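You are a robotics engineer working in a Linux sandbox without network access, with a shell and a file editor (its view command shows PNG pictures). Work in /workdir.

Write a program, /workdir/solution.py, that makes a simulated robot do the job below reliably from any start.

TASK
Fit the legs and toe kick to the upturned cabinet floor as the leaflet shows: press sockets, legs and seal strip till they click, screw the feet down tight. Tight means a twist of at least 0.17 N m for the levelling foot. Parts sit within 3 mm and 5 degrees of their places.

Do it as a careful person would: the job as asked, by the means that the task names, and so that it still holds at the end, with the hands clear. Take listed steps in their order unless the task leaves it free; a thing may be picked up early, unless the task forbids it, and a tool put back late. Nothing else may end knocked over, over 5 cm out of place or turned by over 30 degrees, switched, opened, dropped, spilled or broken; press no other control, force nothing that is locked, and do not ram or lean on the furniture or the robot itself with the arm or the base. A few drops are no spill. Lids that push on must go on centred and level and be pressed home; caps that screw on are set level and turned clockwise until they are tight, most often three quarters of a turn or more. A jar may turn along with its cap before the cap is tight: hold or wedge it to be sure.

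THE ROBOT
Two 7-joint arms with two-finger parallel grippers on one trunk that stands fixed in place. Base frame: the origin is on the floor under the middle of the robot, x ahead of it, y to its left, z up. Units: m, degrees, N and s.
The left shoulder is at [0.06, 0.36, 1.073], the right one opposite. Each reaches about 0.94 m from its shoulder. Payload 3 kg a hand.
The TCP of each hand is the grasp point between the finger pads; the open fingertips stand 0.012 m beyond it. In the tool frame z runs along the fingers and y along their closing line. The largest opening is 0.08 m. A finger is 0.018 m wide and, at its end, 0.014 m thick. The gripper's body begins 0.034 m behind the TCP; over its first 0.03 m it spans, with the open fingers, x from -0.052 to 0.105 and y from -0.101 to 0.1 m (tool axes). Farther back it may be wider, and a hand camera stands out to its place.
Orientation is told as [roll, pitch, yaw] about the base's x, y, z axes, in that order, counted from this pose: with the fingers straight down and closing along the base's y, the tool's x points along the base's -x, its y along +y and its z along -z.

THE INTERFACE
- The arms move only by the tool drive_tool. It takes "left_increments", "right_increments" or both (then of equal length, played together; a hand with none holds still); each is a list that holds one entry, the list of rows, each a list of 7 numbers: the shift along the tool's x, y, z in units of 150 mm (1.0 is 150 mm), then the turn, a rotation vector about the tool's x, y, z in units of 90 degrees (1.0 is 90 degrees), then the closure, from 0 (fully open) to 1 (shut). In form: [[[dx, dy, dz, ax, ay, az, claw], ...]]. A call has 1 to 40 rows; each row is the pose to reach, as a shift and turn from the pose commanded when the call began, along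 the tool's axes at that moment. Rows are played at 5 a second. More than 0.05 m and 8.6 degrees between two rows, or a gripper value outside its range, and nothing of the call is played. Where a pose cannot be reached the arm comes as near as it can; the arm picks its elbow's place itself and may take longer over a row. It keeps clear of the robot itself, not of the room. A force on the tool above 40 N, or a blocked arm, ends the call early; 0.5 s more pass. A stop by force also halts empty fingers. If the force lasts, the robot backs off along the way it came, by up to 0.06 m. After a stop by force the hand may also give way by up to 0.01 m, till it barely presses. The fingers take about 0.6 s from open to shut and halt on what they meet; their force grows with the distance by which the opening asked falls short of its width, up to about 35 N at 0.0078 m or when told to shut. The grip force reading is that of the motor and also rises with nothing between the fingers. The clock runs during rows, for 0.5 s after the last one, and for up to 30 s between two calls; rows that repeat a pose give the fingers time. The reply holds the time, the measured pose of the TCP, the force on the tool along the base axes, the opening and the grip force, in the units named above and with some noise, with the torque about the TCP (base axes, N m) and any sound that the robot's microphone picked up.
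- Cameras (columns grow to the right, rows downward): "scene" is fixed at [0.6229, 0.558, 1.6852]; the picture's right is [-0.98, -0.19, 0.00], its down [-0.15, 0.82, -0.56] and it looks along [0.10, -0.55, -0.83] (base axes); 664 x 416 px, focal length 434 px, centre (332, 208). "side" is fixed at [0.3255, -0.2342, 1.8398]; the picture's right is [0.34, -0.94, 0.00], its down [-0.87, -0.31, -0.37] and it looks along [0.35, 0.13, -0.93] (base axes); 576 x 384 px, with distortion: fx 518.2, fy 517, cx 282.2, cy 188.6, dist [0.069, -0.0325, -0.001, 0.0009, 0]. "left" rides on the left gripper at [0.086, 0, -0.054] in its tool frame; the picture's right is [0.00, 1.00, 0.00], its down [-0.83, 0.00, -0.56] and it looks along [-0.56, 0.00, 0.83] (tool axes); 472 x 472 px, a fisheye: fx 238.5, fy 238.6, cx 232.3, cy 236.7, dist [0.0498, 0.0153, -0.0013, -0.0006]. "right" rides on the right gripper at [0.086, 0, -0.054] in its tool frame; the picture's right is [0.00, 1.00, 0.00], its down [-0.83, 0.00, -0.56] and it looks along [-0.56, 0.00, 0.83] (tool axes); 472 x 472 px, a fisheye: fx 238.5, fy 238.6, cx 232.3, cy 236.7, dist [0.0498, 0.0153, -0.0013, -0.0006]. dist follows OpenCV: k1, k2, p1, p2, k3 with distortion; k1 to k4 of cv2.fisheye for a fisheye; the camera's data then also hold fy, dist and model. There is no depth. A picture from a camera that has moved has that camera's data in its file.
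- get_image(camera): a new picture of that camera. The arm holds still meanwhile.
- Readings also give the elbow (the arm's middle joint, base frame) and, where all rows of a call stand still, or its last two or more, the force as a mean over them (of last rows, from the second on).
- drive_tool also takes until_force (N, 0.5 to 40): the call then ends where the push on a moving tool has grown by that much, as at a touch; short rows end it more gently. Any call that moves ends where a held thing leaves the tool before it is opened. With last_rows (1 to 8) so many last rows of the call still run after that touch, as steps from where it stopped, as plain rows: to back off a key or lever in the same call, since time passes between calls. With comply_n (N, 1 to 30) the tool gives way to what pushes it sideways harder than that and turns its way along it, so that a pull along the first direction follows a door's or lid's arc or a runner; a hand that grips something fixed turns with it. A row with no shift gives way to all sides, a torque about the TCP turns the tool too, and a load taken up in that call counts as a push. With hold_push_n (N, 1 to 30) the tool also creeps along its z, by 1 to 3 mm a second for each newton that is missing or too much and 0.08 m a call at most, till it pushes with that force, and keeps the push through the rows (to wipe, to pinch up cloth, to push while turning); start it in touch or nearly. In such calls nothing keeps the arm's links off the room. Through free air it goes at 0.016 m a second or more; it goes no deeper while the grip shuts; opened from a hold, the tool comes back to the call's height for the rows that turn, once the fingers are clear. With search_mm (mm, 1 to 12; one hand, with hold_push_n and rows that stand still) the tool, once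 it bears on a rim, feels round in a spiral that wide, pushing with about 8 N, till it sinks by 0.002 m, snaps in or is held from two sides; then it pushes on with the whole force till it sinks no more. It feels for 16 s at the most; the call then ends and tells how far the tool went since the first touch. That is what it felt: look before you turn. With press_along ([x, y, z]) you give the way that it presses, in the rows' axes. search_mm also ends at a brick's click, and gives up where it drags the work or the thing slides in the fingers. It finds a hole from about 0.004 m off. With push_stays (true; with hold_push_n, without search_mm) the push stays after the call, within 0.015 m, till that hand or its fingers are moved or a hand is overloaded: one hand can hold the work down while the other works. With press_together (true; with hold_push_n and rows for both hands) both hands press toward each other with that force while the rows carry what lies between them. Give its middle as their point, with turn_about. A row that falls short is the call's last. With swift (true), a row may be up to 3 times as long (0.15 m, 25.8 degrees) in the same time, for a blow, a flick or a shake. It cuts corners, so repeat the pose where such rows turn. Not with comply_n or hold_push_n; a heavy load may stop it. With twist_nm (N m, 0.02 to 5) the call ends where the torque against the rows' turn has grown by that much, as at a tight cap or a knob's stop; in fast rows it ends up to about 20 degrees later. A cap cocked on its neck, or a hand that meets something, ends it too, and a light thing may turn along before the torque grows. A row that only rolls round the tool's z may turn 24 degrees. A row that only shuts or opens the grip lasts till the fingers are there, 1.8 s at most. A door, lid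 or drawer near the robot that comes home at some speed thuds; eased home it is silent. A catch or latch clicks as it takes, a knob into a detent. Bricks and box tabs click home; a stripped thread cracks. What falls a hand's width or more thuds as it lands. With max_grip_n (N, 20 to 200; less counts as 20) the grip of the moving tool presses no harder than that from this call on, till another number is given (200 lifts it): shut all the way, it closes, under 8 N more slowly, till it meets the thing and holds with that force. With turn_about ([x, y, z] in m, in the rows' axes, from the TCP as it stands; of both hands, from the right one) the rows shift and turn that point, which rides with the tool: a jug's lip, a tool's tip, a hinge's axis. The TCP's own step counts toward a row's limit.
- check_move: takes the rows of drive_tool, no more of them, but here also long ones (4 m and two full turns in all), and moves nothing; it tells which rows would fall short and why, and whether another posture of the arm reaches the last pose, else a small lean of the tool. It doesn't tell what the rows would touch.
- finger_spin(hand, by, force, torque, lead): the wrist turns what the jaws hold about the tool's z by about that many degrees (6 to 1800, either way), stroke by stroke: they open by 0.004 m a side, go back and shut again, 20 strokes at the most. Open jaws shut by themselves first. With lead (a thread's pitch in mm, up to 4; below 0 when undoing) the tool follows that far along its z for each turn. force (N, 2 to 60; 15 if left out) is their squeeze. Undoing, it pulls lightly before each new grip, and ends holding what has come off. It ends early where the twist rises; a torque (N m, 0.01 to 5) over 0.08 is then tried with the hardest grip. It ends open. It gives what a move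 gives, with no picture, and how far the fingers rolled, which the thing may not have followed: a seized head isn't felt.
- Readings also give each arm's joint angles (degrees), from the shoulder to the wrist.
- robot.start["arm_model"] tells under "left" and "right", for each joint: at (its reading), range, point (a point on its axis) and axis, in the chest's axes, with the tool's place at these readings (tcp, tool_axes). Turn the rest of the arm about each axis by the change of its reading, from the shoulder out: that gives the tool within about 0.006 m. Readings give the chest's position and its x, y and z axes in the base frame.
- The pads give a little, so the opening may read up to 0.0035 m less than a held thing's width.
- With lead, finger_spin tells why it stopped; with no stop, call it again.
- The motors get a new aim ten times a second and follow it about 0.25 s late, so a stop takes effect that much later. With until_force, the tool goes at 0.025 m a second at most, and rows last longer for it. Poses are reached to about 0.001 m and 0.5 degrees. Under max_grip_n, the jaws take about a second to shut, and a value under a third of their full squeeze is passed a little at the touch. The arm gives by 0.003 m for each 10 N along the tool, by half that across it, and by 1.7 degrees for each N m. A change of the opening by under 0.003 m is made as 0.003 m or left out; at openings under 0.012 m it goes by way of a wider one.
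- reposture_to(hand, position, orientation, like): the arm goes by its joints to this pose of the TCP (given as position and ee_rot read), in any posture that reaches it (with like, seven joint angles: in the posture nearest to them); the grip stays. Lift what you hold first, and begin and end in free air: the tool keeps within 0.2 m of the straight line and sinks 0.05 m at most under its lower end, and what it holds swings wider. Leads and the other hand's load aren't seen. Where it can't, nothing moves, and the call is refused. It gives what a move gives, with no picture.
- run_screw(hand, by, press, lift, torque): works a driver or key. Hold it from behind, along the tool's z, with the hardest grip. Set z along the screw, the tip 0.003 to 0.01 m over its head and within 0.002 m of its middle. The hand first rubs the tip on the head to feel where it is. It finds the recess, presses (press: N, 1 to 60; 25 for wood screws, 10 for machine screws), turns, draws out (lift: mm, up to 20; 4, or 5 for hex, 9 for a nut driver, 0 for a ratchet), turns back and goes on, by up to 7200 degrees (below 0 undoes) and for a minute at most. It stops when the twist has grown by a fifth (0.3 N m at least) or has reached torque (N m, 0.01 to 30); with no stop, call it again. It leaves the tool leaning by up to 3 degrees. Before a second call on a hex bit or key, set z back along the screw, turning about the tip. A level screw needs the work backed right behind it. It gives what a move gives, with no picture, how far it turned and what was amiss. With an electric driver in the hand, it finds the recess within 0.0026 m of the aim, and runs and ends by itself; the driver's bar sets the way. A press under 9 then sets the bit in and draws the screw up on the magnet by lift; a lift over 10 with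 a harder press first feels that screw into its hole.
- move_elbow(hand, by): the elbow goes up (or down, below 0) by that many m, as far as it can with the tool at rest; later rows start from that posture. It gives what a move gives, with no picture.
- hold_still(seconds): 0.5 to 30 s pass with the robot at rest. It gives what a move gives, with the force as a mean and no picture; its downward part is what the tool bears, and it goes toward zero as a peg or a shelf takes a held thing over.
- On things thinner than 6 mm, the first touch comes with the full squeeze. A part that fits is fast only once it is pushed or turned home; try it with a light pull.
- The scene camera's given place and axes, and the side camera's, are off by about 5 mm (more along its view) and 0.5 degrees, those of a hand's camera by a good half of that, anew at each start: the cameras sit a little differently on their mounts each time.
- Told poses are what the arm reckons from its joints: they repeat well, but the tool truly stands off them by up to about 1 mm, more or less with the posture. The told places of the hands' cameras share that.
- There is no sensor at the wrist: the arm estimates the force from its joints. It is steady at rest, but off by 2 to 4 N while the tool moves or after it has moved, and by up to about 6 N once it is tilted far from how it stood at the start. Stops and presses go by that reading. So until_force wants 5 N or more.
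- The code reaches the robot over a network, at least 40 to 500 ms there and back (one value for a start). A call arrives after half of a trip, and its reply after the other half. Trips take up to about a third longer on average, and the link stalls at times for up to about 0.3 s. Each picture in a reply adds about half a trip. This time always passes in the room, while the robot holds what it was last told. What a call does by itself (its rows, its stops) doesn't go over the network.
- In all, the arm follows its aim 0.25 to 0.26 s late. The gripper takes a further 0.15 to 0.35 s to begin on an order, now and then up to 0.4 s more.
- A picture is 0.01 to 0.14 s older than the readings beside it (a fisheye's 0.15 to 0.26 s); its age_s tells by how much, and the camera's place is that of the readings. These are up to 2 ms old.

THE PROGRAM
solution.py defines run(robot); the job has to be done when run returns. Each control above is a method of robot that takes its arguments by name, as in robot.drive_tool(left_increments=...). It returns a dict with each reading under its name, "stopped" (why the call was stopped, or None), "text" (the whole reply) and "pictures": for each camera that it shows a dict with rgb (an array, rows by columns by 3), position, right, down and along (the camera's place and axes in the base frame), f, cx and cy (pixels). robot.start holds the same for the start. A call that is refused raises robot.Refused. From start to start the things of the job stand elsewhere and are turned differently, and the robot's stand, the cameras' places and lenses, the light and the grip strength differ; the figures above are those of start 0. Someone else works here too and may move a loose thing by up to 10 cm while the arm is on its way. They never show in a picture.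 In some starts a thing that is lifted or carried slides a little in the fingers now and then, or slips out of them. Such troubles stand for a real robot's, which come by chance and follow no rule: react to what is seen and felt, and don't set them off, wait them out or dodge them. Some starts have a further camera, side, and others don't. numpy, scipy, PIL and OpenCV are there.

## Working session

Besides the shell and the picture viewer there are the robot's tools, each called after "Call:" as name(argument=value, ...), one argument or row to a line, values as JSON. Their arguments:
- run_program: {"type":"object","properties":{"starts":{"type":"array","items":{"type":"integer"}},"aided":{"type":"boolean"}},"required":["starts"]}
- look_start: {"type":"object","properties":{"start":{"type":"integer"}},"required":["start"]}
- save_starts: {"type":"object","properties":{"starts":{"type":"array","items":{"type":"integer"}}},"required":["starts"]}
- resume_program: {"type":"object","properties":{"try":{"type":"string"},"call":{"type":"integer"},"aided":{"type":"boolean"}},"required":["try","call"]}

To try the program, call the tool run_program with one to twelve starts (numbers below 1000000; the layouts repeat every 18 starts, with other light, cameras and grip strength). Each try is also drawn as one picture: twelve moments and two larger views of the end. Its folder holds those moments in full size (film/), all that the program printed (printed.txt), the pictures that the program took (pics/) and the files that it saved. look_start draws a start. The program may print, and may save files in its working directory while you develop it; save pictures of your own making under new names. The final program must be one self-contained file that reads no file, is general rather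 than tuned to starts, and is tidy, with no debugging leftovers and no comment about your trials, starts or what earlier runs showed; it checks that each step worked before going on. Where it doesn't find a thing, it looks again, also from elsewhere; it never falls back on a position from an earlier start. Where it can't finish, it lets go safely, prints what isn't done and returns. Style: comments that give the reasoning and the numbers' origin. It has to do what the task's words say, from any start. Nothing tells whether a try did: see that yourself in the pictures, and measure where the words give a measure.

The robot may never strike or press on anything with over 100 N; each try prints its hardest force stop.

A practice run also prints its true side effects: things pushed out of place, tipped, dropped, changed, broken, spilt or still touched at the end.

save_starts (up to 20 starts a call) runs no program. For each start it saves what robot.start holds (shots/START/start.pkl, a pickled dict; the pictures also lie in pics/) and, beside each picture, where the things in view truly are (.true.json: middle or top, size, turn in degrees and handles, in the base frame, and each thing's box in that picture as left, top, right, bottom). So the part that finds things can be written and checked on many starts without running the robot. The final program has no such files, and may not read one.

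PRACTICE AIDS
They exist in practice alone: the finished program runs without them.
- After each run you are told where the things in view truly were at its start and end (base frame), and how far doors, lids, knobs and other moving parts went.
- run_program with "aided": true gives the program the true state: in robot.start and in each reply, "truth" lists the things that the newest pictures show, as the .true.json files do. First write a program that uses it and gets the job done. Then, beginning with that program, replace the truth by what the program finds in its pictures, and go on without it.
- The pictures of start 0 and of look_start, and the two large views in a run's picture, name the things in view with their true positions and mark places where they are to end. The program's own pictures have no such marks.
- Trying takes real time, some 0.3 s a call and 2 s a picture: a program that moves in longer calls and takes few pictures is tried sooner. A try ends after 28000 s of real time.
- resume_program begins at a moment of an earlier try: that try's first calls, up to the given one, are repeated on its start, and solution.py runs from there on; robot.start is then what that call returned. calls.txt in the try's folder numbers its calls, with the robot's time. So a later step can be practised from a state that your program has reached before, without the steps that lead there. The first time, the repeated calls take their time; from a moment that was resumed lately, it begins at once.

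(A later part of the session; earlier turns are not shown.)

```bash
cd /workdir/dev && wc -l src/* && cat src/00_header* src/10_geometry* src/20_parts*
```

```text
    11 src/00_header.py
   212 src/10_geometry.py
   123 src/20_parts.py
   306 src/30_vision.py
   343 src/35_search.py
   245 src/40_arm.py
   429 src/50_world.py
   599 src/60_job.py
  2268 total
"""Fits sockets, legs, toe kick, feet and seal strip to the upturned cabinet floor, in the leaflet's order.

Only the hands' cameras are used. They are calibrated on the panel's peg holes, the parts are found by
colour, and their poses are measured by fitting the outlines of simple models to the edges in the pictures.

The job goes on in small steps, each chosen from what is then held and known: take a part, hand it over or
lay it down to get a better hold, rake it in if it lies out of reach, fit it. Every step is checked: a part
is looked at before it is gripped and again in the jaws, a push fit has to click, the toe kick has to sink
to the panel, and a foot has to hold against the twist and be seen on its seat. A step that fails raises
Trouble; the hands then back off, what has gone astray is looked for, and the next step is chosen anew.
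"""
import contextlib
import copy
import dataclasses
import functools
import itertools

import cv2
import numpy as np
from scipy.ndimage import gaussian_filter1d, maximum_filter1d, uniform_filter
from scipy.optimize import differential_evolution, least_squares
from scipy.spatial import ConvexHull, cKDTree
from scipy.spatial.transform import Rotation

# ---------------------------------------------------------------------------------------------
# Geometry. A pose is a 4 x 4 matrix; lengths are in metres and angles in degrees.
# ---------------------------------------------------------------------------------------------
MM = 0.001
X, Y, Z = np.eye(3)


def shift(offset):
    pose = np.eye(4)
    pose[:3, 3] = offset
    return pose


def spin(axis, degrees, about=(0, 0, 0)):
    """A turn round an axis through a point."""
    pose = np.eye(4)
    pose[:3, :3] = cv2.Rodrigues(np.radians(degrees) * np.asarray(axis, float))[0]
    pose[:3, 3] = about - pose[:3, :3] @ about
    return pose


def inverse(pose):
    return np.linalg.inv(pose)


def apply(pose, points):
    return np.asarray(points) @ pose[:3, :3].T + pose[:3, 3]


def place(pose):
    return pose[:3, 3].copy()


def norm(vectors):
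    return np.linalg.norm(vectors, axis=-1)


def unit(vectors):
    return vectors / (norm(vectors)[..., None] + 1e-12)


def wrap(degrees, period=360):
    return (degrees + period / 2) % period - period / 2


def bearing(vector):
    """Its direction as seen from above."""
    return np.degrees(np.arctan2(vector[1], vector[0]))


def angle(a, b):
    return np.degrees(np.arccos(np.clip(unit(a) @ unit(b), -1, 1)))


def rotation_vector(pose):
    return Rotation.from_matrix(pose[:3, :3]).as_rotvec(degrees=True)


def swing(a, b, about=(0, 0, 0)):
    """The shortest turn that takes direction a to direction b."""
    return spin(unit(np.cross(a, b)), angle(a, b), about)


def nudge(step, about=(0, 0, 0)):
    """Six numbers, a shift and a rotation vector, as a pose."""
    return shift(step[:3]) @ spin(step[3:], 1, about)


def apart(a, b):
    """How far two poses are from each other, in metres and in degrees."""
    return norm(place(a) - place(b)), norm(rotation_vector(inverse(a) @ b))


class Solid:
    """The convex hull of some points (mm). Every shape is made of a few of these."""

    def __init__(self, points):
        points = np.asarray(points, float) * MM
        hull = ConvexHull(points)
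        self.corners, self.centre = points[hull.vertices], points[hull.vertices].mean(0)
        self.facets, self.facet_planes = points[hull.simplices], hull.equations
        planes = np.unique(hull.equations.round(7), axis=0)
        self.normals, self.offsets = planes[:, :3], -planes[:, 3]
        self.neighbours, self.radius = hull.neighbors, norm(self.corners - self.centre).max()

    def may_hide(self, eye, other):
        """A quick test: do the balls round the two overlap, as seen from the eye?"""
        a, b = self.centre - eye, other.centre - eye
        far_a, far_b = (a @ a) ** 0.5, (b @ b) ** 0.5
        between = a / far_a - b / far_b
        return (between @ between) ** 0.5 < 1.5 * (self.radius / far_a + other.radius / far_b)

    def gap(self, points):
        """Distance from the outside, a little too small off the edges; below 0 inside."""
        return (points @ self.normals.T - self.offsets).max(-1)

    def entry(self, eye, points, grow):
        """Where each ray from the eye (or its own eye) enters; 1 is at its point, a miss infinite."""
        slope = (points - eye) @ self.normals.T + 1e-12
        reach = (self.offsets + grow - eye @ self.normals.T) / slope
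        enter = np.where(slope < 0, reach, 0).max(-1)
        leave = np.where(slope > 0, reach, np.inf).min(-1)
        return np.where(enter < leave, enter, np.inf)

    def rim(self, eye, spacing):
        """Points on the edges between facets seen and unseen, and the way out at each."""
        seen = self.facet_planes @ np.r_[eye, 1] > 0
        facet, opposite = np.nonzero(seen[:, None] & ~seen[self.neighbours])
        start = self.facets[facet, (opposite + 1) % 3]
        run = self.facets[facet, (opposite + 2) % 3] - start
        ends = np.cumsum(norm(run))
        marks = np.arange(spacing / 2, norm(run).sum(), spacing)
        edge = np.searchsorted(ends, marks)
        points = start[edge] + run[edge] * (1 - (ends[edge] - marks) / norm(run)[edge])[:, None]
        out = unit(np.cross(points - eye, run[edge]))
        return points, out * np.sign(((points - self.centre) * out).sum(1))[:, None]

    @functools.cache
    def skin(self, spacing):
        """Points all over the surface, about one to a cube of that size, and the corners."""
        points = []
        for facet in self.facets:
            count = int(2 * norm(facet - facet[[1, 2, 0]]).max() / spacing) + 1
            i, j = np.triu_indices(count + 1)
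            points.append(np.c_[i, j - i, count - j] / count @ facet)
        points = np.concatenate(points)
        outer_first = points[np.argsort(-norm(points - self.centre))]
        _, first = np.unique((outer_first / spacing).round(), axis=0, return_index=True)
        return outer_first[first]


def box(x, y, z, chamfer=0):
    """Each of x, y and z is a range, or the half width of a centred one."""
    ranges = np.array([r if np.ndim(r) else (-r, r) for r in (x, y, z)], float)
    inner = ranges + [chamfer, -chamfer]
    return Solid([corner for axis in np.eye(3, dtype=bool)
                  for corner in itertools.product(*np.where(axis[:, None], ranges, inner))])


def lathe(*profile, x=0, y=0, sides=36):
    """A body of revolution about z, from (radius, height) pairs."""
    turn = np.arange(sides) * 2 * np.pi / sides
    return Solid([(x + r * np.cos(t), y + r * np.sin(t), z) for r, z in profile for t in turn])


class Thing:
    """Solids at a pose. A part also has its Kind and, in the jaws, the Grip by which it is held."""

    def __init__(self, solids, pose, kind=None, grip=None):
        self.solids, self.pose, self.kind, self.grip = solids, pose, kind, grip
        self.corners = np.concatenate([solid.corners for solid in solids])
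        self.local_centre = (self.corners.min(0) + self.corners.max(0)) / 2
        self.radius = norm(self.corners - self.local_centre).max()

    @property
    def centre(self):
        return apply(self.pose, self.local_centre)

    def at(self, pose):
        twin = copy.copy(self)
        twin.pose = pose
        return twin

    def heights(self):
        """Of its lowest and its highest point."""
        z = apply(self.pose, self.corners)[:, 2]
        return z.min(), z.max()

    def gap(self, points, within):
        """The least distance to any of the points, or `within` if that is less."""
        near = apply(inverse(self.pose), points[norm(points - self.centre) < self.radius + within])
        return min(solid.gap(near).min(initial=within) for solid in self.solids)

    def entry(self, eye, points, grow=0.0):
        back = inverse(self.pose)
        eye, points = apply(back, eye), apply(back, points)
        return np.min([solid.entry(eye, points, grow) for solid in self.solids], axis=0)

    def outline(self, eye, spacing):
        """Points on the silhouette as seen from the eye, and the way out at each."""
        eye = apply(inverse(self.pose), eye)
        rims = []
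        for solid in self.solids:
            points, out = solid.rim(eye, spacing)
            free = np.ones(len(points), bool)
            for other in self.solids:
                if other is not solid and other.may_hide(eye, solid):
                    free &= np.isinf(other.entry(eye, points + 0.2 * MM * out, 0))
            rims.append((points[free], out[free]))
        points, out = (np.concatenate(column) for column in zip(*rims))
        return apply(self.pose, points), out @ self.pose[:3, :3].T

    def skin(self, spacing):
        return apply(self.pose, np.concatenate([solid.skin(spacing) for solid in self.solids]))

    def core(self):
        """Points well inside the main solid."""
        main = self.solids[0]
        return apply(self.pose, 0.7 * main.skin(6 * MM) + 0.3 * main.centre)


# ---------------------------------------------------------------------------------------------
# The parts, the cabinet floor and the hand. All sizes (mm) are measured from close pictures.
# A part's frame has its origin at the middle of its underside, as it stands when fitted.
# ---------------------------------------------------------------------------------------------
@dataclasses.dataclass(eq=False)
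class Grip:
    """A way for the jaws to hold a part."""
    width: float        # between the jaws
    handles: list       # places for the pads' middle
    run: np.ndarray     # how far from there they may be, either way, if need be
    across: np.ndarray  # the line along which the jaws close
    step: int = 360     # all this repeats after such a turn about z; 15 stands for a round place


@dataclasses.dataclass(eq=False)
class Kind:
    name: str
    count: int
    solids: list        # the main one comes first
    period: int         # it fits the same after this turn about z; 0: after any turn
    shade: tuple        # least and most brightness, as a share of the bench's
    seat: float         # height of its origin over the panel once fitted
    entry: float        # how far above that it first meets anything
    bears: float        # and how far above that it rests till it is pressed or screwed home
    rests: list         # the turns from upright in which it lies still on a flat top, upright first
    grips: list         # the one by which it is fitted comes first
    delivered: int = 0  # the rest in which it is laid out

    def at(self, pose, grip=None):
        return Thing(self.solids, pose, self, grip or self.grips[0])

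    def resting(self, rest, spot, yaw=0):
        """The part lying so, with its middle over a spot of the ground."""
        thing = self.at(spin(Z, yaw) @ rest)
        return thing.at(shift(spot - thing.centre * [1, 1, 0] - thing.heights()[0] * Z) @ thing.pose)


PEGS = list(itertools.product((-16, 16), repeat=2))     # under a socket's plate
CLIP_X, CLIP_Y = 95, 38                                 # the clips' middles, along the toe kick and off it


def clip(x):
    """One of the toe kick's C-shaped clips, with its stem and its plate."""
    ring = [Solid([(x + r * np.cos(t), CLIP_Y + r * np.sin(t), z) for r in (16.8, 19.7)
                   for t in np.radians([start, start + 19]) for z in (44, 56)])
            for start in range(47, 313, 19)]
    return ring + [box((x - 6, x + 6), (8, 20), (44, 56)), box((x - 19, x + 19), (8, 10), (36, 63))]


# The slanting rests follow from the sizes: plate and collar, stem and disc, edge and clips.
SOCKET = Kind('socket', 4, [box(25.5, 25.5, (10.5, 17.7), 1.4), lathe((20.4, 15), (20.4, 40))]
              + [lathe((3.3, 0), (4.3, 2), (4.3, 11), x=x, y=y, sides=8) for x, y in PEGS],
              period=90, shade=(0, 1.0), seat=-10, entry=10, bears=2,
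              rests=[spin(Y, turn) for turn in (0, 102, 180)],
              grips=[Grip(40.5, [30 * Z], 8 * Z, Y, 15), Grip(51, [12 * Z, (-14, 0, 13)], 8 * X, Y, 90)])
# A lying leg is taken near its plain end, which leaves room for the other hand; one that lies
# crosswise at the edge of the arm's reach, from end to end.
LEG = Kind('leg', 4, [lathe((14.4, 0), (16.1, 1.7), (16.1, 58.8), (13.4, 62.2)),
                      lathe((10.7, 61), (10.7, 73), (9.7, 74))],
           period=0, shade=(0.5, 5), seat=8, entry=22, bears=2.5,
           rests=[spin(Y, turn) for turn in (0, 90, 180)], delivered=1,
           grips=[Grip(32, [49 * Z], 10 * Z, Y, 15), Grip(32, [16 * Z], 25 * Z, Y, 10),
                  Grip(74, [37 * Z], 0 * Z, Z)])
# A foot is held by the rim of its disc, by its stem, or from end to end.
FOOT = Kind('foot', 4, [lathe((25.2, 19), (25.4, 30.6), (24.8, 32)),
                        lathe((14.7, 0), (15.6, 0.9), (15.6, 20))],
            period=0, shade=(0, 1.3), seat=70, entry=12, bears=9,
            rests=[spin(Y, turn) for turn in (0, 62, 90, 180)],
            grips=[Grip(50, [26 * Z], 4 * Z, Y, 15), Grip(31, [6 * Z], 3 * Z, Y, 15),
                   Grip(32, [(12, 0, 16)], 4 * X, Z, 90)])
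# The toe kick is held by its top edge, across the middle of a clip, or by its bottom edge.
BOARD = Kind('toe kick', 1, [box(134, 8, (0, 80))] + clip(CLIP_X) + clip(-CLIP_X),
             period=360, shade=(0.3, 6), seat=0, entry=38, bears=0,
             rests=[spin(X, turn) for turn in (0, -41.5, 90)],
             grips=[Grip(16, [63 * Z, 66 * Z], 70 * X, Y),
                    Grip(41, [(x, CLIP_Y, 50) for x in (CLIP_X, -CLIP_X)], 2 * Z, X),
                    Grip(16, [15 * Z], 110 * X, Y)])
# The strip is taken off its middle: the camera is then right over an end, and sees any slide. On its
# way down it passes the front feet with 2 mm to spare, so its entry is at their tops.
STRIP = Kind('seal strip', 1, [box(134, 10.3, (0, 13)), box(134, 1.5, (12, 21))],
             period=180, shade=(0.3, 4), seat=70.3, entry=32, bears=2,
             rests=[spin(X, turn) for turn in (0, 90, 138)],
             grips=[Grip(20.5, [(46, 0, 9), (-46, 0, 9)], 75 * X, Y),
                    Grip(21, [(46, 0, 10.5), (-46, 0, 10.5)], 75 * X, Z),
                    Grip(23.5, [(46, 0, 6.5), (-46, 0, 6.5)], 75 * X, spin(X, 48)[:3, 1], 180)])
# The same with its channel, for telling which way up it is.
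HOLLOW_STRIP = [box(134, (8.3, 10.3), (0, 13)), box(134, (-10.3, -8.3), (0, 13)), box(134, 10.3, (10.5, 13)),
                STRIP.solids[1]]
KINDS = [SOCKET, LEG, BOARD, FOOT, STRIP]       # in the leaflet's order
# The far stations come first, so that a leaning hand never has to reach over a taller part.
STEPS = [(kind, station) for kind in KINDS for station in (range(4) if kind.count > 1 else [None])]

# The panel's frame: origin at the middle of its top, x away from its front edge. A station is the
# place for a socket, with its leg and foot. Four blocks on the bench hold the panel's corners.
PANEL = [box(125, 134, (-18, 0))]
STATIONS = np.array([(86, 95, 0), (86, -95, 0), (-44, 95, 0), (-44, -95, 0)]) * MM
HOLES = np.array([station + np.array([x, y, 0]) * MM for station in STATIONS for x, y in PEGS])
HOLE = [lathe((4.7, -0.1), (4.7, 0), sides=24)]
CORNER_BLOCKS = [box(sorted((85 * x, 140 * x)), sorted((95 * y, 149 * y)), (-18, -3))
                 for x in (1, -1) for y in (1, -1)]

# The leaflet's stand is a wedge; its origin is at the middle of its front edge.
LEAFLET = [Solid([(x, y, z) for x, z in ((0, 0), (193, 0), (193, 265)) for y in (-210, 210)])]


@functools.cache
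def hand_solids(opening):
    """The hand in the tool frame at an opening in whole mm, from the gripper's data and pictures of
    it. The first five solids, fingers and body, are those that its own camera sees."""
    half = opening / 2
    solids = []
    for side in (1, -1):
        solids.append(box(9, sorted((side * half, side * (half + 14))), (-5, 12.5)))
        solids.append(Solid([(x, side * (half + y), z) for x in (-11, 11)
                             for y, z in ((0, -5), (14, -5), (27, -20), (27, -34), (0, -34))]))
    body = Solid([(side * x, y, z) for side in (1, -1) for y in (-102, 102)
                  for x, z in ((21, -34), (33, -100))])
    plug, camera, stay = (box((-52, -25), 17, (-80, -45)), box((74, 108), 16, (-85, -48)),
                          box((30, 80), 10, (-100, -70)))
    wrist, knob = lathe((48, -260), (48, -100), sides=16), box(95, 28, (-150, -115))
    return solids + [body, plug, camera, stay, wrist, knob]
```

```bash
cd /workdir/dev && cat src/30_vision* src/35_search*
```

```text
# ---------------------------------------------------------------------------------------------
# Seeing. Parts are found by colour and then measured by fitting their outlines to the edges.
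# ---------------------------------------------------------------------------------------------
CAMERA = shift([0.086, 0, -0.054]) @ spin(Y, -34.2) @ spin(Z, 90)      # in the tool frame, as told


def sample(image, pixels):
    """The image's values at an array of places (column, row) between its pixels."""
    shape = pixels.shape[:-1] + image.shape[2:]
    if pixels.size == 0:
        return np.zeros(shape)
    flat = pixels.reshape(-1, pixels.shape[-2] if pixels.ndim > 2 else 1, 2)
    return cv2.remap(image, flat.astype(np.float32), None, cv2.INTER_LINEAR).reshape(shape)


def ramp(values, zero, one):
    """A soft threshold: 0 up to one value, 1 from the other on."""
    return np.clip((values - zero) / (one - zero), 0, 1)


class View:
    """One picture of a hand's fisheye camera. `mount` corrects how that sits on the tool."""

    def __init__(self, picture, mount, tool, opening):
        self.told = tool @ CAMERA
        self.remount(mount)
        self.focal = np.array([picture['f'], picture['fy']])
        self.middle = np.array([picture['cx'], picture['cy']])
        self.lens = np.r_[picture['dist'][::-1], 1]
        self.rgb = np.asarray(picture['rgb'], np.float32)
        # The body and the fingers hide things; the camera's own housing does not.
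        self.hand = Thing(hand_solids(round(opening / MM))[:5], tool)
        red, green, blue = cv2.split(cv2.GaussianBlur(self.rgb, (0, 0), 0.8))
        bright = (red + green + blue) / 3
        warm = np.log((red + 2) / (blue + 8))       # the unequal offsets make black count as cold
        tint = np.log((green + 6) ** 2 / (red + 6) / (blue + 6)) / 2
        # Colours count from the brown bench's, which takes out exposure and cast. Then white and
        # grey have a warmth of -0.45 or less, and the green toe kick alone has a tint above 0.
        brown = (red > 1.22 * blue) & (tint > 0.05) & (bright > 12)
        if brown.sum() < 300:
            brown = warm >= np.percentile(warm, 99.8)
        self.bright = bright / max(np.median(bright[brown]), 1)
        self.warm = warm - np.median(warm[brown])
        self.green = ramp(tint - np.median(tint[brown]), 0, 0.06) * ramp(self.warm, -0.12, -0.27)
        # Edges are sought in the logarithms of red, green and blue, and in the warmth.
        tone = np.log(cv2.GaussianBlur(self.rgb, (0, 0), 0.6) + 12)
        self.tone = np.dstack([tone, 1.5 * (tone[..., 0] - tone[..., 2])])

    def remount(self, mount):
        self.pose = self.told @ nudge(mount)
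        self.eye = place(self.pose)

    def pixels(self, points):
        """Where the points are in the picture, by OpenCV's fisheye model."""
        ray = (points - self.eye) @ self.pose[:3, :3]
        off = np.hypot(ray[..., 0], ray[..., 1]) + 1e-12
        theta = np.arctan2(off, ray[..., 2])
        scale = theta * np.polyval(self.lens, np.minimum(theta, 1.5) ** 2) / off
        return ray[..., :2] * scale[..., None] * self.focal + self.middle

    def shows(self, points, others=()):
        """Which points lie inside the picture's circle (61 degrees) and are hidden by nothing."""
        pixels = self.pixels(points)
        size = np.array(self.bright.shape[::-1])
        seen = ((pixels > 4) & (pixels < size - 5)).all(-1)
        seen &= norm((pixels - self.middle) / self.focal) < 1.06
        seen &= self.hand.entry(self.eye, points, 1.2 * MM) > 1
        for other in others:
            seen &= other.entry(self.eye, points, 1.5 * MM) > 1
        return seen

    def onto(self, points, height):
        """Where the rays through the points meet a level plane."""
        rays = points - self.eye
        return self.eye + rays * ((height - self.eye[2]) / np.minimum(rays[..., 2:], -1e-3))


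def grid(low, high, height, pitch):
    """Points on a level plane between two corners."""
    x, y = np.meshgrid(np.arange(low[0], high[0], pitch), np.arange(low[1], high[1], pitch),
                       indexing='ij')
    return np.dstack([x, y, np.full_like(x, height)])


def find_holes(view, middle, half):
    """The middles of round dark spots of a peg hole's size (9.4 mm) on a level plane."""
    pitch = 0.5 * MM
    points = grid(middle - half, middle + half, middle[2], pitch)
    flat = sample(view.rgb, view.pixels(points)).mean(2)
    surround = cv2.morphologyEx(cv2.GaussianBlur(flat, (0, 0), 1.5), cv2.MORPH_CLOSE,
                                cv2.getStructuringElement(cv2.MORPH_ELLIPSE, (33, 33)))
    dark = 1 - flat / (surround + 1)
    # Blur makes a far hole pale, so each spot is measured against its own darkest point.
    dark /= np.maximum(cv2.dilate(cv2.GaussianBlur(dark, (0, 0), 2), np.ones((31, 31))), 0.25)
    _, labels, stats, _ = cv2.connectedComponentsWithStats((dark > 0.55).astype(np.uint8))
    holes = []
    for label, (left, top, width, height, area) in enumerate(stats):
        # A hole is 19 cells wide, and a disc fills 0.79 of its box.
        if 13 <= min(width, height) and max(width, height) <= 28 and area > 0.62 * width * height:
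            near = np.s_[max(top - 3, 0):top + height + 3, max(left - 3, 0):left + width + 3]
            weight = ramp(dark[near], 0.3, 0.75)
            weight *= cv2.dilate((labels[near] == label).astype(np.uint8), np.ones((5, 5)))
            holes.append(np.tensordot(weight, points[near], 2) / weight.sum())
    holes = np.reshape(holes, (-1, 3))
    return holes[view.shows(holes)]


def pair_holes(holes, panel, within):
    """The holes that belong to the panel's pattern, and their numbers in it."""
    distances = norm(holes[:, None, :2] - apply(panel, HOLES)[:, :2])
    known = distances.min(1) < within
    return holes[known], distances.argmin(1)[known]


def match_panel(holes):
    """The pose of the panel, front toward the robot, that explains most holes, and how many."""
    best = None, 0
    for hole, mine, yaw in itertools.product(holes, HOLES, range(-30, 31, 2)):
        panel = shift(hole) @ spin(Z, yaw) @ shift(-mine)
        count = len(set(pair_holes(holes, panel, 6 * MM)[1]))
        if count > best[1]:
            best = panel, count
    return best


def calibrate(views, panel, height=None):
    """The camera's mount and the panel's pose that together explain the holes in all views, or None
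    if they do not do so to a third of a pixel. The panel's height may be given."""
    sightings = []
    for view in views:      # the holes are 32 mm apart, so within 13 mm none is taken for the next
        holes, numbers = pair_holes(find_holes(view, place(panel), 0.17), panel, 13 * MM)
        sightings.append((view, view.pixels(holes), HOLES[numbers]))

    def moved(x):
        rise = x[8] if height is None else height - panel[2, 3]
        return shift([x[6], x[7], rise]) @ panel @ spin(Z, x[9])

    def misfit(x):
        errors = []
        for view, pixels, holes in sightings:
            view.remount(x[:6])
            errors.append(view.pixels(apply(moved(x), holes)) - pixels)
        return np.concatenate(errors).ravel()

    if sum(len(pixels) >= 8 for _, pixels, _ in sightings) < 3:
        return None
    best = least_squares(misfit, np.zeros(10), x_scale=[MM] * 3 + [0.2] * 3 + [MM] * 3 + [0.2],
                         loss='soft_l1', f_scale=0.3)
    return (best.x[:6], moved(best.x)) if np.median(abs(misfit(best.x))) < 0.3 else None


def edge_offsets(view, things, others, window):
    """Seeks the picture's edges within a window (m) round the things' outlines. Returns the points in
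    sight, how a shift of each moves it outward in the picture, how far out (pixels) its edge is, how
    clear that is, and the count of all points."""
    rims = []
    for thing in things:
        spacing = max(norm(thing.centre - view.eye) / view.focal[0] * 3, thing.radius / 40)
        points, out = thing.outline(view.eye, spacing)
        seen = view.shows(points, [other for other in (*things, *others) if other is not thing])
        rims.append((points[seen], out[seen], len(points)))
    points, out = (np.concatenate([rim[i] for rim in rims]) for i in (0, 1))
    pixels = view.pixels(points)
    lens = np.stack([view.pixels(points + 1e-5 * axis) - pixels for axis in (X, Y, Z)], -1) / 1e-5
    along = np.einsum('nij,nj->ni', lens, np.cross(out, unit(points - view.eye)))
    normal = unit(along[:, ::-1] * [1, -1])
    rate = np.einsum('ni,nij->nj', normal, lens)        # pixels along the normal per metre moved
    reach = np.maximum(window * norm(rate), 1.5)[:, None]
    steps = np.arange(-14, 14.1, 0.5)
    profile = sample(view.tone, pixels[:, None] + steps[:, None] * normal[:, None])
    slope = norm(profile[:, 2:] - profile[:, :-2])
    steps = steps[1:-1]
    peak = (slope[:, 1:-1] >= slope[:, :-2]) & (slope[:, 1:-1] > slope[:, 2:])
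    # Glints and shadows make edges too; the step from a part to the brown bench counts extra.
    warming = np.clip(profile[:, 4:, 3] - profile[:, :-4, 3], 0, 0.6)
    near = np.maximum(1 - (steps[1:-1] / reach / 1.3) ** 2, 0)
    merit = (np.minimum(slope[:, 1:-1], 0.5) + warming) * peak * near
    best = merit.argmax(1) + 1
    rows = np.arange(len(best))
    weight = ramp(slope[rows, best], 0.06, 0.2) * (merit.max(1, initial=0) > 0)
    # Logarithms find an edge in light and shade alike, but pull a blurred one to its dark side.
    slope = norm(np.exp(profile[:, 2:, :3]) - np.exp(profile[:, :-2, :3]))
    close = np.clip(best[:, None] + np.arange(-2, 3), 1, len(steps) - 2)
    best = close[rows, slope[rows[:, None], close].argmax(1)]
    before, top, after = (slope[rows, best + i] for i in (-1, 0, 1))
    between = (before - after) / np.minimum(before - 2 * top + after, -1e-6)
    offset = steps[best] + 0.25 * np.clip(between, -1, 1)
    return points, rate, offset, weight, sum(rim[2] for rim in rims)


class Fit:
    """Moves a rigid group of things till their outlines lie on the edges in the views.

    `doubt` says how far (three shifts, three turns, in the pose `axes`) they may be off. The edges are
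    sought within ever narrower `windows` (mm), and each round is a robust least-squares step.
    """

    def __init__(self, views, things, doubt, axes, others=(), windows=(5, 4, 3, 2, 1.2, 0.8)):
        doubt, step = np.asarray(doubt, float), np.zeros(6)
        for window in windows:
            self.motion = axes @ nudge(step) @ inverse(axes)
            now = [thing.at(self.motion @ thing.pose) for thing in things]
            found = [edge_offsets(view, now, others, window * MM) for view in views]
            points, rate, offset, weight = (np.concatenate(c) for c in list(zip(*found))[:4])
            lever = np.cross(points - place(axes), rate)
            slopes = np.c_[rate @ axes[:3, :3], np.radians(lever @ axes[:3, :3])] * doubt
            so_far = np.divide(step, doubt, out=np.zeros(6), where=doubt > 0)
            change = np.zeros(6)
            scale = np.maximum(window * MM * norm(rate), 1.0)
            for tighten in (1, 0.6, 0.4, 0.3):
                # Neighbouring points err together, so each counts as good to a pixel only.
                trust = weight / (1 + ((offset - slopes @ change) / (scale * tighten)) ** 2) ** 2
                normal = slopes.T @ (slopes * trust[:, None]) + np.eye(6)
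                change = np.linalg.solve(normal, slopes.T @ (trust * offset) - so_far)
            step = step + change * doubt
        self.step = step
        self.motion = axes @ nudge(step) @ inverse(axes)
        self.spread = np.sqrt(np.diag(np.linalg.inv(normal))) * doubt
        # The share of the outline that is in sight, and the share of that which lies on an edge
        # to within a pixel or, close up, the 0.35 mm to which the shapes are known.
        self.seen = len(points) / sum(count for *_, count in found)
        close = abs(offset - slopes @ change) < np.maximum(0.35 * MM * norm(rate), 1.0)
        self.support = (weight * close).sum() / max(len(points), 1)


def slid_to_end(view, thing):
    """A seal strip's sides fit wherever it lies along them. Returns it slid, by up to 25 mm, to where
    the end under the camera lies on an edge and the sides' edges stop, if that is clearly better."""
    if thing.kind is not STRIP:
        return None
    axis = thing.pose[:3, 0]
    points, out = thing.outline(view.eye, MM)
    along = (points - thing.centre) @ axis
    last = (abs(along) > 0.122) & (abs(unit(points - view.eye) @ axis) < 0.7) & view.shows(points)
    sides = last & (abs(out @ axis) < 0.05)     # the last 12 mm; as far again beyond, they count against
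    points = np.r_[points[last], points[sides] + 14 * MM * np.sign(along[sides])[:, None] * axis]
    out, weights = np.r_[out[last], out[sides]], np.repeat([1, -1], [last.sum(), sides.sum()])
    slides = np.arange(-25, 25.1, 0.5) * MM
    points = points + slides[:, None, None] * axis
    pixel = norm(points - view.eye)[..., None] / view.focal[0] * out
    outside, inside = (sample(view.tone, view.pixels(points + side * pixel)) for side in (1, -1))
    scores = (ramp(norm(outside - inside), 0.04, 0.3) * view.shows(points)) @ weights
    if scores.max() < max(scores[abs(slides) < 1.6 * MM].max() + 12, 25):
        return None
    return thing.at(shift(slides[scores.argmax()] * axis) @ thing.pose)


def shading_seen(view, thing):
    """From -1 to 1: whether a seal strip, seen from close by, darkens toward the hollow corners that it
    has in this pose. Its outline alone would fit it whichever way up."""
    hollow, axis = Thing(HOLLOW_STRIP, thing.pose), thing.pose[:3, 0]
    middle = thing.centre + np.arange(-125, 126, 3)[:, None] * MM * axis
    points = middle + np.arange(-14, 14, 0.25)[:, None, None] * MM * unit(np.cross(middle - view.eye, axis))
    near = norm(middle - view.eye) < 1.5 * norm(middle - view.eye).min()
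    points = points[:, near & view.shows(points).all(0)]
    points = points[np.flatnonzero(hollow.entry(view.eye, points[:, :1]) < np.inf)[4:-4]]
    if points.size == 0:
        return 0
    surface = view.eye + (points[:, :1] - view.eye) * 0.999 * hollow.entry(view.eye, points[:, :1])[..., None]
    fan = np.array([spin(axis, turn)[:3, :3] @ thing.pose[:3, 1] for turn in range(1, 360, 3)])
    sky = np.isinf(hollow.entry(surface + 0 * fan, surface + fan)).mean(1)
    profiles = np.log(sky + 0.1), sample(view.tone[..., 1], view.pixels(points)).mean(1)
    slopes = [unit(gaussian_filter1d(profiles, blur, order=1, mode='nearest')) for blur in (3, 12)]
    return np.mean([expected @ seen for expected, seen in slopes])


def fit_resting(views, thing, others, doubt=10 * MM):
    """Measures a thing that rests on something level: it can only slide and turn."""
    upright_round = thing.kind and thing.kind.period == 0 and abs(thing.pose[2, 2]) > 0.9
    # A wide search can be led astray by a shadow or a glint, so a narrow one competes with it.
    fit = max((Fit(views, [thing], [doubt, doubt, 0, 0, 0, 0 if upright_round else 15], shift(thing.centre),
< truncated lines 274-395 >
...de.any():   # only the ends tell where it lies along its length
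                along = abs((cells - cells[inside > 0].mean(0)) @ spin(Z, yaw)[:2, 0])
                ends = 1 + 4 * (along > along[inside > 0].max() - 3)
                inside, around = inside * ends, around * ends
            template = inside / max(inside.sum(), 1) - 0.7 * around / max(around.sum(), 1)
            scores.append(np.max([cv2.matchTemplate(patch, template.astype(np.float32), cv2.TM_CCORR)
                                  for patch in patches], axis=0))
        # A full match scores 1.7, and a patch that is filled all over 0.3.
        best, turn = np.max(scores, 0), np.argmax(scores, 0)
        for a, b in zip(*np.nonzero((best >= cv2.dilate(best, np.ones((11, 11)))) & (best > 0.9))):
            offset = np.array([a - tile // 2, b - tile // 2, 0]) * pitch
            found.append((best[a, b], model.at(shift(offset) @ poses[turn[a, b]])))
    kept = []
    for _, thing in sorted(found, key=lambda entry: -entry[0]):
        if all(norm(thing.centre - other.centre) > 0.015 for other in kept):
            kept.append(thing)
    return kept


def lookalikes(thing):
    """The thing, and the same turned end for end where a silhouette hardly tells them apart: with
    its main solid in the same place, or its whole length."""
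    if thing.kind in (SOCKET, FOOT) or (thing.kind is not BOARD and abs(thing.pose[2, 2]) > 0.95):
        return [thing]
    middles = [thing.solids[0].centre] + [thing.local_centre] * (thing.kind is not BOARD)
    return [thing] + [thing.at(spin(Z, 180, middle) @ thing.pose) for middle in apply(thing.pose, middles)]


class Patches:
    """A view as a map of the bench: +1 where it has a kind's colour, below 0 where it has another,
    0 where the hand or a known thing is in the way."""
    PITCH = 2.5 * MM

    def __init__(self, view, kind, bench, known):
        points = grid(view.eye - 0.45, view.eye + 0.45, bench.height, self.PITCH)
        self.view, self.corner = view, points[0, 0]
        bright, green = (sample(image, view.pixels(points)) for image in (view.bright, view.green))
        votes = (2 * green - 1) * view.shows(points) if kind is BOARD else bench.foreground(view, points)
        unlike = (bright < kind.shade[0]) | (bright > kind.shade[1]) | ((green > 0.5) != (kind is BOARD))
        self.votes = np.where(unlike, np.minimum(votes, -0.3 * abs(votes)), votes).astype(np.float32)
        hidden = np.max([self.covered(thing) for thing in known if thing.solids is not PANEL], axis=0)
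        self.votes[(cv2.dilate(hidden, np.ones((3, 3))) > 0) & ((self.votes < 0) | (kind is not BOARD))] = 0

    def covered(self, thing):
        return silhouette(self.view, thing, self.corner, self.PITCH, self.votes.shape)

    def under(self, thing):
        """The area of the right colour that the thing covers, less that of the wrong one."""
        covered = self.covered(thing)
        return cv2.mean(self.votes, covered)[0] * cv2.countNonZero(covered) * self.PITCH ** 2

    def at(self, points):
        cells = (self.view.onto(points, self.corner[2]) - self.corner) / self.PITCH
        return sample(self.votes, cells[..., 1::-1])


def cover_patches(maps, model, middle, bench):
    """Poses near a point in which the model covers its colour best: a random search that starts
    from 400 orientations, which leaves no gap over 20 degrees for parts as symmetric as these."""
    def scored(pose):
        thing = model.at(pose)
        return sum(patches.under(thing) for patches in maps) - 2 * bench.sunk(thing) * model.radius, thing

    random = np.random.default_rng(0)
    ranked = [scored(nudge(np.r_[middle, turn]) @ shift(-model.solids[0].centre))
              for turn in Rotation.random(400, random).as_rotvec(degrees=True)]
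    for count, sizes in ((30, np.geomspace(1, 0.4, 50)), (8, np.geomspace(0.6, 0.1, 120))):
        ranked = sorted(ranked, key=lambda entry: -entry[0])[:count]
        for i, size in itertools.product(range(count), sizes):
            step = random.normal(size=6) * size * np.repeat([3 * MM + model.radius / 20, 8], 3)
            tried = scored(nudge(step, ranked[i][1].centre) @ ranked[i][1].pose)
            ranked[i] = max(ranked[i], tried, key=lambda entry: entry[0])
    return [thing for _, thing in sorted(ranked, key=lambda entry: -entry[0])]


def in_patches(views, kind, area, bench, known):
    """Rough poses where the views together leave room for something of the kind's colour."""
    maps, model = [Patches(view, kind, bench, known) for view in views], kind.at(np.eye(4))
    points = np.array([grid(*area, bench.height + height * MM, 6 * MM) for height in range(6, 120, 6)])
    votes = np.array([[patches.at(level) for level in points] for patches in maps])
    filled = (votes > -0.2).all(0) & ((votes > 0.5).sum(0) >= 2)
    density = uniform_filter(filled.astype(float), 5, mode='constant')
    for _ in range(kind.count):
        if density.max() < 0.25:        # of a 30 mm cube
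            break
        near = norm(points - points[density == density.max()][0]) < 1.3 * model.radius
        density[near] = 0
        things = cover_patches(maps, model, points[near & filled].mean(0), bench)
        if kind is BOARD:       # it has much the same silhouette when turned over
            things = [thing.at(thing.pose @ spin(axis, 180, model.solids[0].centre))
                      for thing in things[:2] for axis in (0 * X, X, Y, Z)]
        yield from things


def doubled(rise, run):
    """Directions in a picture at twice their angle, so that opposite ones add up."""
    twice = 2 * np.arctan2(rise, run)
    return np.dstack([np.cos(twice), np.sin(twice)])


def between_edges(views, area, bench, known):
    """Rough poses for the seal strip, whose grey hardly differs from the panel's white: a random
    search for a rod (middle, bearing, slope) that has a straight edge along either side in all views."""
    marks = np.arange(-150, 151, 12) * MM       # the outer two lie beyond each end
    edges = []
    for view in views:
        right, down = (cv2.Sobel(view.tone[..., 1], cv2.CV_32F, *order) / 8 for order in ((1, 0), (0, 1)))
        edges.append(doubled(right, -down) * ramp(np.hypot(right, down), 0.01, 0.08)[..., None])

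    def scores(rods, maps, lanes):
        yaw, slope = np.radians(rods[:, 3:].T)
        axis = np.c_[np.cos(yaw) * np.cos(slope), np.sin(yaw) * np.cos(slope), np.sin(slope)]
        line = rods[:, None, :3] + marks[:, None] * axis[:, None]
        # The large things have long edges too, but it cannot lie inside them.
        gaps = [thing.solids[0].gap(apply(inverse(thing.pose), line))
                for thing in known if thing.radius > 0.1]
        total = -6 * ramp(np.min(gaps + [line[..., 2] - bench.height], 0)[:, 2:-2], 8 * MM, 0).sum(1)
        for (view, image), (offset, weight) in itertools.product(zip(views, maps), lanes):
            pixels = view.pixels(line + offset * MM * unit(np.cross(axis, rods[:, :3] - view.eye))[:, None])
            along = (sample(image, pixels) * doubled(*np.gradient(pixels, axis=1).transpose(2, 0, 1)[::-1]))
            total += along.sum(2).clip(0) @ np.where(abs(marks) < 0.134, weight, -abs(weight))
        return total

    random = np.random.default_rng(0)
    limits = [*area[0], bench.height, 0, -25], [*area[1], bench.height + 0.14, 180, 25]
    rods = random.uniform(*limits, (20000, 5))
    # First the blurred band; then its two sides, 21 mm apart, with no such edge just outside them.
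    for count, sizes, blur, lanes in ((400, np.geomspace(1, 0.4, 40), 4, [(0, 1)]),
                                      (100, np.geomspace(0.7, 0.05, 300), 2,
                                       [(-17.5, -1), (-10.5, 1), (10.5, 1), (17.5, -1)])):
        maps = [cv2.GaussianBlur(image, (0, 0), blur) for image in edges]
        rods = rods[np.argsort(-scores(rods, maps, lanes))[:count]]
        best = scores(rods, maps, lanes)
        for size in sizes:      # half the steps follow the spread of the others
            spread = random.permutation(rods) - random.permutation(rods)
            spread *= random.choice([0, 0.5], (count, 1))
            tried = rods + spread + size * random.normal(size=rods.shape) * [0.012, 0.012, 0.012, 3, 4]
            better = (new := scores(tried, maps, lanes)) > best
            rods[better], best[better] = tried[better], new[better]
    *middle, yaw, slope = rods[best.argmax()]
    return [STRIP.at(shift(middle) @ spin(Z, yaw) @ spin(Y, -slope) @ spin(X, roll) @ shift(-9 * MM * Z))
            for roll in range(0, 360, 30)]


def tumbled(views, kind, area, bench, known):
    """Poses for parts that lie anyhow, as on an edge or across others."""
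    for thing in (between_edges(views, area, bench, known) if kind is STRIP
                  else in_patches(views, kind, area, bench, known)):
        fit = Fit(views, [thing], np.repeat([8 * MM, 15], 3), shift(thing.centre), known,
                  (6, 5, 4, 3, 2, 1.2, 0.8))
        thing = thing.at(fit.motion @ thing.pose)
        # It may lie where a part of another kind was, having knocked that away.
        clashes = any(overlap(thing, other) for other in known if other.kind in (kind, None))
        if bench.sunk(thing) < 4 * MM and not clashes:
            yield thing


def clips_seen(view, thing, others):
    """From -1 to 1: whether it is black where a toe kick has its clips. Outlines miss those."""
    clips = apply(thing.pose, [solid.centre for solid in thing.solids[1:]])
    seen = view.shows(clips, [Thing(thing.solids[:1], thing.pose), *others])
    black = ramp(sample(view.bright, view.pixels(clips)), 0.9, 0.5)
    return (thing.kind is BOARD) * np.mean(seen * (2 * black - 1))


def shade_fits(view, thing, others):
    """Whether the thing's pixels have its kind's colour: colder than the bench, and black, grey or
    green. A leg has to be colder still, or a shadow of its size would pass for one."""
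    core = thing.core()
    core = core[view.shows(core, others)]
    if len(core) < 10:
        return False
    share = np.median(sample(view.bright, view.pixels(core)))
    green, warm = sample(view.green, view.pixels(core)).mean(), sample(view.warm, view.pixels(core))
    return (thing.kind.shade[0] <= share <= thing.kind.shade[1]
            and np.percentile(warm, 70) < -0.22 and (thing.kind is not LEG or np.median(warm) < -0.53)
            and (green > 0.5) == (thing.kind is BOARD))


def judge(views, thing, others):
    """The thing as the best view measures it, and how well the views bear it out (0 to 1). Near views
    that show much of it count most."""
    fits = []
    for view in views:
        if view.shows(apply(thing.pose, thing.solids[0].corners), others).mean() > 0.2:
            fitted, fit = fit_resting([view], thing, others)
            if fit.seen > 0.4:
                pinned = fit.spread[:2].max() < 1.5 * MM    # a long part's end is among the edges
                # A glint can spoil the colour in one view, so a wrong colour only counts against.
                support = fit.support * (1 if shade_fits(view, fitted, others) else 0.65)
                fits.append((fit.seen ** 3 / norm(thing.centre - view.eye) ** 2, pinned, support, fitted))
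    if not any(pinned for _, pinned, _, _ in fits):
        return thing, 0.0
    weights, pinned, supports, things = zip(*fits)
    best = np.argmax(np.prod([weights, pinned, supports], axis=0))
    return things[best], np.average(supports, weights=weights)


def overlap(a, b):
    """Whether the two would fill the same space."""
    return (norm(a.centre - b.centre) < a.radius + b.radius
            and min(a.gap(b.core(), 0), b.gap(a.core(), 0)) < -MM)


def find_parts(views, models, guesses, area, bench, known, anyhow):
    """All things like the models within the area (two corners), or as guessed, that are not among
    the known, each with its support. Those of the kinds in `anyhow` may lie in any way."""
    found = {}
    for tall in (True, False):      # tall things first, since they hide the others
        before, rough = [*known, *found], [guess for guess in guesses if (guess.kind is BOARD) == tall]
        for model, view in itertools.product([m for m in models if (m.kind is BOARD) == tall], views):
            free = [thing for thing in candidates(view, model, area, bench)
                    if bench.bears(thing) and shade_fits(view, thing, before)
                    and not any(overlap(thing, other) for other in before)]
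            for thing in free[:3 if model.radius > 0.1 else 8]:
                rough += lookalikes(fit_resting([view], thing, before)[0])
        judged = [judge(views, thing, before) for thing in rough]
        for kind in (kind for kind in anyhow if (kind is BOARD) == tall):
            # So free a fit flatters, and any dark patch might pass; but nothing else is green.
            judged += [(thing, judge(views, thing, before)[1] - (0 if tall else 0.08))
                       for thing in tumbled(views, kind, area, bench, before)]
        judged.sort(key=lambda entry: -entry[1] - 0.2 * sum(clips_seen(v, entry[0], before) for v in views))
        for thing, support in judged:       # most of a true part's outline lies on edges
            if support > 0.6 and not any(overlap(thing, other) for other in found):
                found[thing] = support
    return found


def find_leaflet(views, bench):
    """The leaflet's stand, from its outline. The fit is started from many places behind the panel."""
    best, best_support = None, -1
    for behind, aside in itertools.product((0.14, 0.16, 0.18), np.arange(-0.06, 0.121, 0.02)):
        stand = Thing(LEAFLET, bench.panel @ shift([behind, aside, -18 * MM]))
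        fit = Fit(views, [stand], [0.02, 0.02, 0, 0, 0, 1], shift(stand.centre), windows=(12, 8, 4, 3))
        if fit.support > best_support:
            best, best_support = stand.at(fit.motion @ stand.pose), fit.support
    return best


def find_clutter(views, bench, known):
    """Points filling whatever else stands on the bench: no view sees bare bench through them."""
    levels, below = [], True
    for height in (8, 16, 30, 45, 60):
        points = grid(bench.low, bench.high, bench.height + height * MM, 6 * MM)
        votes = np.array([bench.foreground(view, points) for view in views])
        for view, vote in zip(views, votes):
            for thing in known:
                hidden = vote > 0
                vote[hidden] = np.where(thing.entry(view.eye, points[hidden], 8 * MM) < 9, -1, 1)
        filled = below & (votes >= 0).all(0) & ((votes > 0).sum(0) >= 2)
        below = cv2.morphologyEx(filled.astype(np.uint8), cv2.MORPH_OPEN, np.ones((2, 2))) > 0
        levels.append(points[below])
        if height >= 30:    # thin, shiny tops drop out of the vote: allow for 25 mm more
            levels.append(points[below] + 25 * MM * Z)
    return np.concatenate(levels)
```

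```bash
cd /workdir/dev && sed -n 266,310p src/30_vision*; sed -n 1,92p src/35_search*
```

```text
    return np.mean([expected @ seen for expected, seen in slopes])


def fit_resting(views, thing, others, doubt=10 * MM):
    """Measures a thing that rests on something level: it can only slide and turn."""
    upright_round = thing.kind and thing.kind.period == 0 and abs(thing.pose[2, 2]) > 0.9
    # A wide search can be led astray by a shadow or a glint, so a narrow one competes with it.
    fit = max((Fit(views, [thing], [doubt, doubt, 0, 0, 0, 0 if upright_round else 15], shift(thing.centre),
                   others, windows) for windows in ((5, 4, 3, 2, 1.2, 0.8), (2, 1.2, 0.8))),
              key=lambda fit: fit.support)
    return thing.at(fit.motion @ thing.pose), fit


def fit_held(view, load, tool, others=()):
    """Measures a part in the fingers of the hand at `tool`, and tells the support for that.

    The jaws leave it three ways to slip: along them, across them, and swivelling between the pads.
    One picture hardly tells its distance, so each such slip has to earn its way by a better fit.
    """
    roll = 2 if load.kind is SOCKET else 0.3        # a socket may also turn on its round collar
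    swivel = 5 if load.radius < 0.1 else 1.5
    # The other hand's camera is off by what the two arms disagree: a millimetre or two.
    loose = 1 if apart(view.hand.pose, tool)[0] < MM else 3

    def fitted(across, down, turn):
        slip = np.array([across * MM, 0, down * MM, 0, turn, 0])
        guess = load.at(tool @ nudge(slip) @ inverse(tool) @ load.pose)
        doubt = np.array([1.2 * MM, 0.5 * MM, 1.2 * MM, 0.3, swivel / 5, roll]) * loose
        fit = Fit([view], [guess], doubt, tool, others, (2, 1.2, 0.8) if loose == 1 else (3, 2, 1.2, 0.8))
        size = norm((slip + fit.step) * [1 / MM, 0, 0.7 / MM, 0, 3.5 / swivel, 0])
        return fit.support - min(0.02 * size, 0.2), guess.at(fit.motion @ guess.pose), fit.support

    # The worse the unslipped part fits, the farther off the fit is started again.
    best = fitted(0, 0, 0)
    for doubtful, scale in ((0.9, 1), (0.6, 2.5), (0.5, 5)):
        if best[0] < doubtful:
            slips = itertools.product((0, 3, -3), (0, 3.5, 7), (0, swivel, -swivel))
            best = max([best] + [fitted(*np.multiply(slip, scale)) for slip in slips],
                       key=lambda entry: entry[0])
    load = not others and slid_to_end(view, best[1])
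    return (fitted(0, 0, 0) if load else best)[1:]


class Bench:
    """The bench top: its height, its front, back and right edges, and the panel lying on it."""

    def __init__(self, panel, views):
        self.panel, self.height = panel, panel[2, 3] - 18 * MM
        points = grid(place(panel) - 0.7, place(panel) + 0.7, self.height, 5 * MM)
        # It reaches as far as rows and columns of this map are brown for a good part.
        brown = np.any([(sample(view.warm, view.pixels(points)) > -0.17) & view.shows(points)
                        for view in views], axis=0).astype(np.uint8)
        brown = cv2.morphologyEx(brown, cv2.MORPH_OPEN, np.ones((5, 5)))    # drops the floor's print
        rows, columns = (np.flatnonzero(count > 0.25 * count.max())
                         for count in (brown.sum(1), brown.sum(0)))
        self.low, self.high = points[rows[0], columns[0], :2], points[rows[-1], columns[-1], :2]

    def on_panel(self, points, margin=0.0):
        local = apply(inverse(self.panel), points)[..., :2]
        return (abs(local) < PANEL[0].corners.max(0)[:2] + margin).all(-1)

    def holds(self, points, margin=0.0):
        """Which points lie over the bench, that far from its edges."""
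        return ((points[..., :2] > self.low + margin) & (points[..., :2] < self.high - margin)).all(-1)

    def sunk(self, thing):
        """How deep the thing's corners would be in the bench or the panel."""
        corners = apply(thing.pose, thing.solids[0].corners)
        return max((self.height + 18 * MM * self.on_panel(corners, -5 * MM) - corners[:, 2]).max(), 0)

    def bears(self, thing):
        """Whether the thing lies over the top that its height suggests: panel or bench."""
        if thing.heights()[0] > self.height + 9 * MM:
            return self.on_panel(thing.centre)
        return self.holds(thing.centre, -0.01) and not self.on_panel(thing.centre)

    def foreground(self, view, points, warmth=-0.22):
        """+1 where a thing (colder than that) hides the bench or the panel, -1 where none does,
        0 if unknown. The usual limit is halfway between the bench's warmth and a grey part's."""
        pixels = view.pixels(points)
        warm, bright = sample(view.warm, pixels), sample(view.bright, pixels)
        seen = view.shows(points) & self.holds(view.onto(points, self.height))
        thing = ramp(warm, warmth + 0.1, warmth - 0.1)
        over = seen & self.on_panel(view.onto(points, self.panel[2, 3]))
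        if over.sum() > 100:    # the panel is white: things on it are darker or bluer
            darker = ramp(bright / np.percentile(bright[over], 70), 0.55, 0.35)
            bluer = ramp(warm - np.median(warm[over]), -0.10, -0.18)
            thing = np.where(over, np.maximum(darker, bluer), thing)
        return (2 * thing - 1) * seen


def silhouette(view, thing, corner, pitch, shape):
    """The cells of a level grid that the thing's main solids cover in the view."""
    covered = np.zeros(shape, np.uint8)
    for solid in thing.solids[:2]:
        cells = (view.onto(apply(thing.pose, solid.corners), corner[2]) - corner) / pitch
        eighths = (cells[:, 1::-1] * 8).round().astype(np.int32)
        cv2.fillConvexPoly(covered, cv2.convexHull(eighths), 1, shift=3)
    return covered


def candidates(view, model, area, bench):
    """Rough poses at which the model's silhouette is filled and the band round it is not."""
    long = model.radius > 0.1
    pitch, step = (3.5 * MM, 3) if long else (2 * MM, 15)
    tile = 40       # cells; a silhouette changes little within a tile
    half = int(model.radius * 1.45 / pitch) + 8
    level = model.centre[2]
    points = grid(area[0] - half * pitch, area[1] + (half + tile) * pitch, level, pitch)
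    if model.kind is BOARD:
        images = [(2 * sample(view.green, view.pixels(points)) - 1) * view.shows(points)]
    else:   # a deep shadow is as cold as a grey part, but a black part in it is colder still
        images = [bench.foreground(view, points, warmth) for warmth in (-0.22, -0.75)]
    images = np.array(images, np.float32)
    period = 180 if long else (model.kind.period or step) if abs(model.pose[2, 2]) > 0.9 else 360
    band = cv2.getStructuringElement(cv2.MORPH_ELLIPSE, (7, 7))
    cells = np.indices((2 * half + 1, 2 * half + 1)).transpose(1, 2, 0)
    found = []
    for i, j in itertools.product(*(range(0, int(n) + 1, tile) for n in (area[1] - area[0]) / pitch)):
        patches = images[:, i:i + tile + 2 * half, j:j + tile + 2 * half]
        if (patches[0, half - 6:6 - half, half - 6:6 - half] > 0.5).sum() < 20:
            continue
        middle = points[i + half + tile // 2, j + half + tile // 2] * [1, 1, 0]
        scores, poses = [], []
        for yaw in range(0, period, step):
            poses.append(shift(middle) @ spin(Z, yaw) @ model.pose)
            inside = silhouette(view, model.at(poses[-1]), points[i + tile // 2, j + tile // 2], pitch,
                                cells.shape[:2])
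            around, inside = cv2.dilate(inside, band) - inside, cv2.erode(inside, band[2:5, 2:5])
            if long and inside.any():   # only the ends tell where it lies along its length
                along = abs((cells - cells[inside > 0].mean(0)) @ spin(Z, yaw)[:2, 0])
                ends = 1 + 4 * (along > along[inside > 0].max() - 3)
                inside, around = inside * ends, around * ends
```

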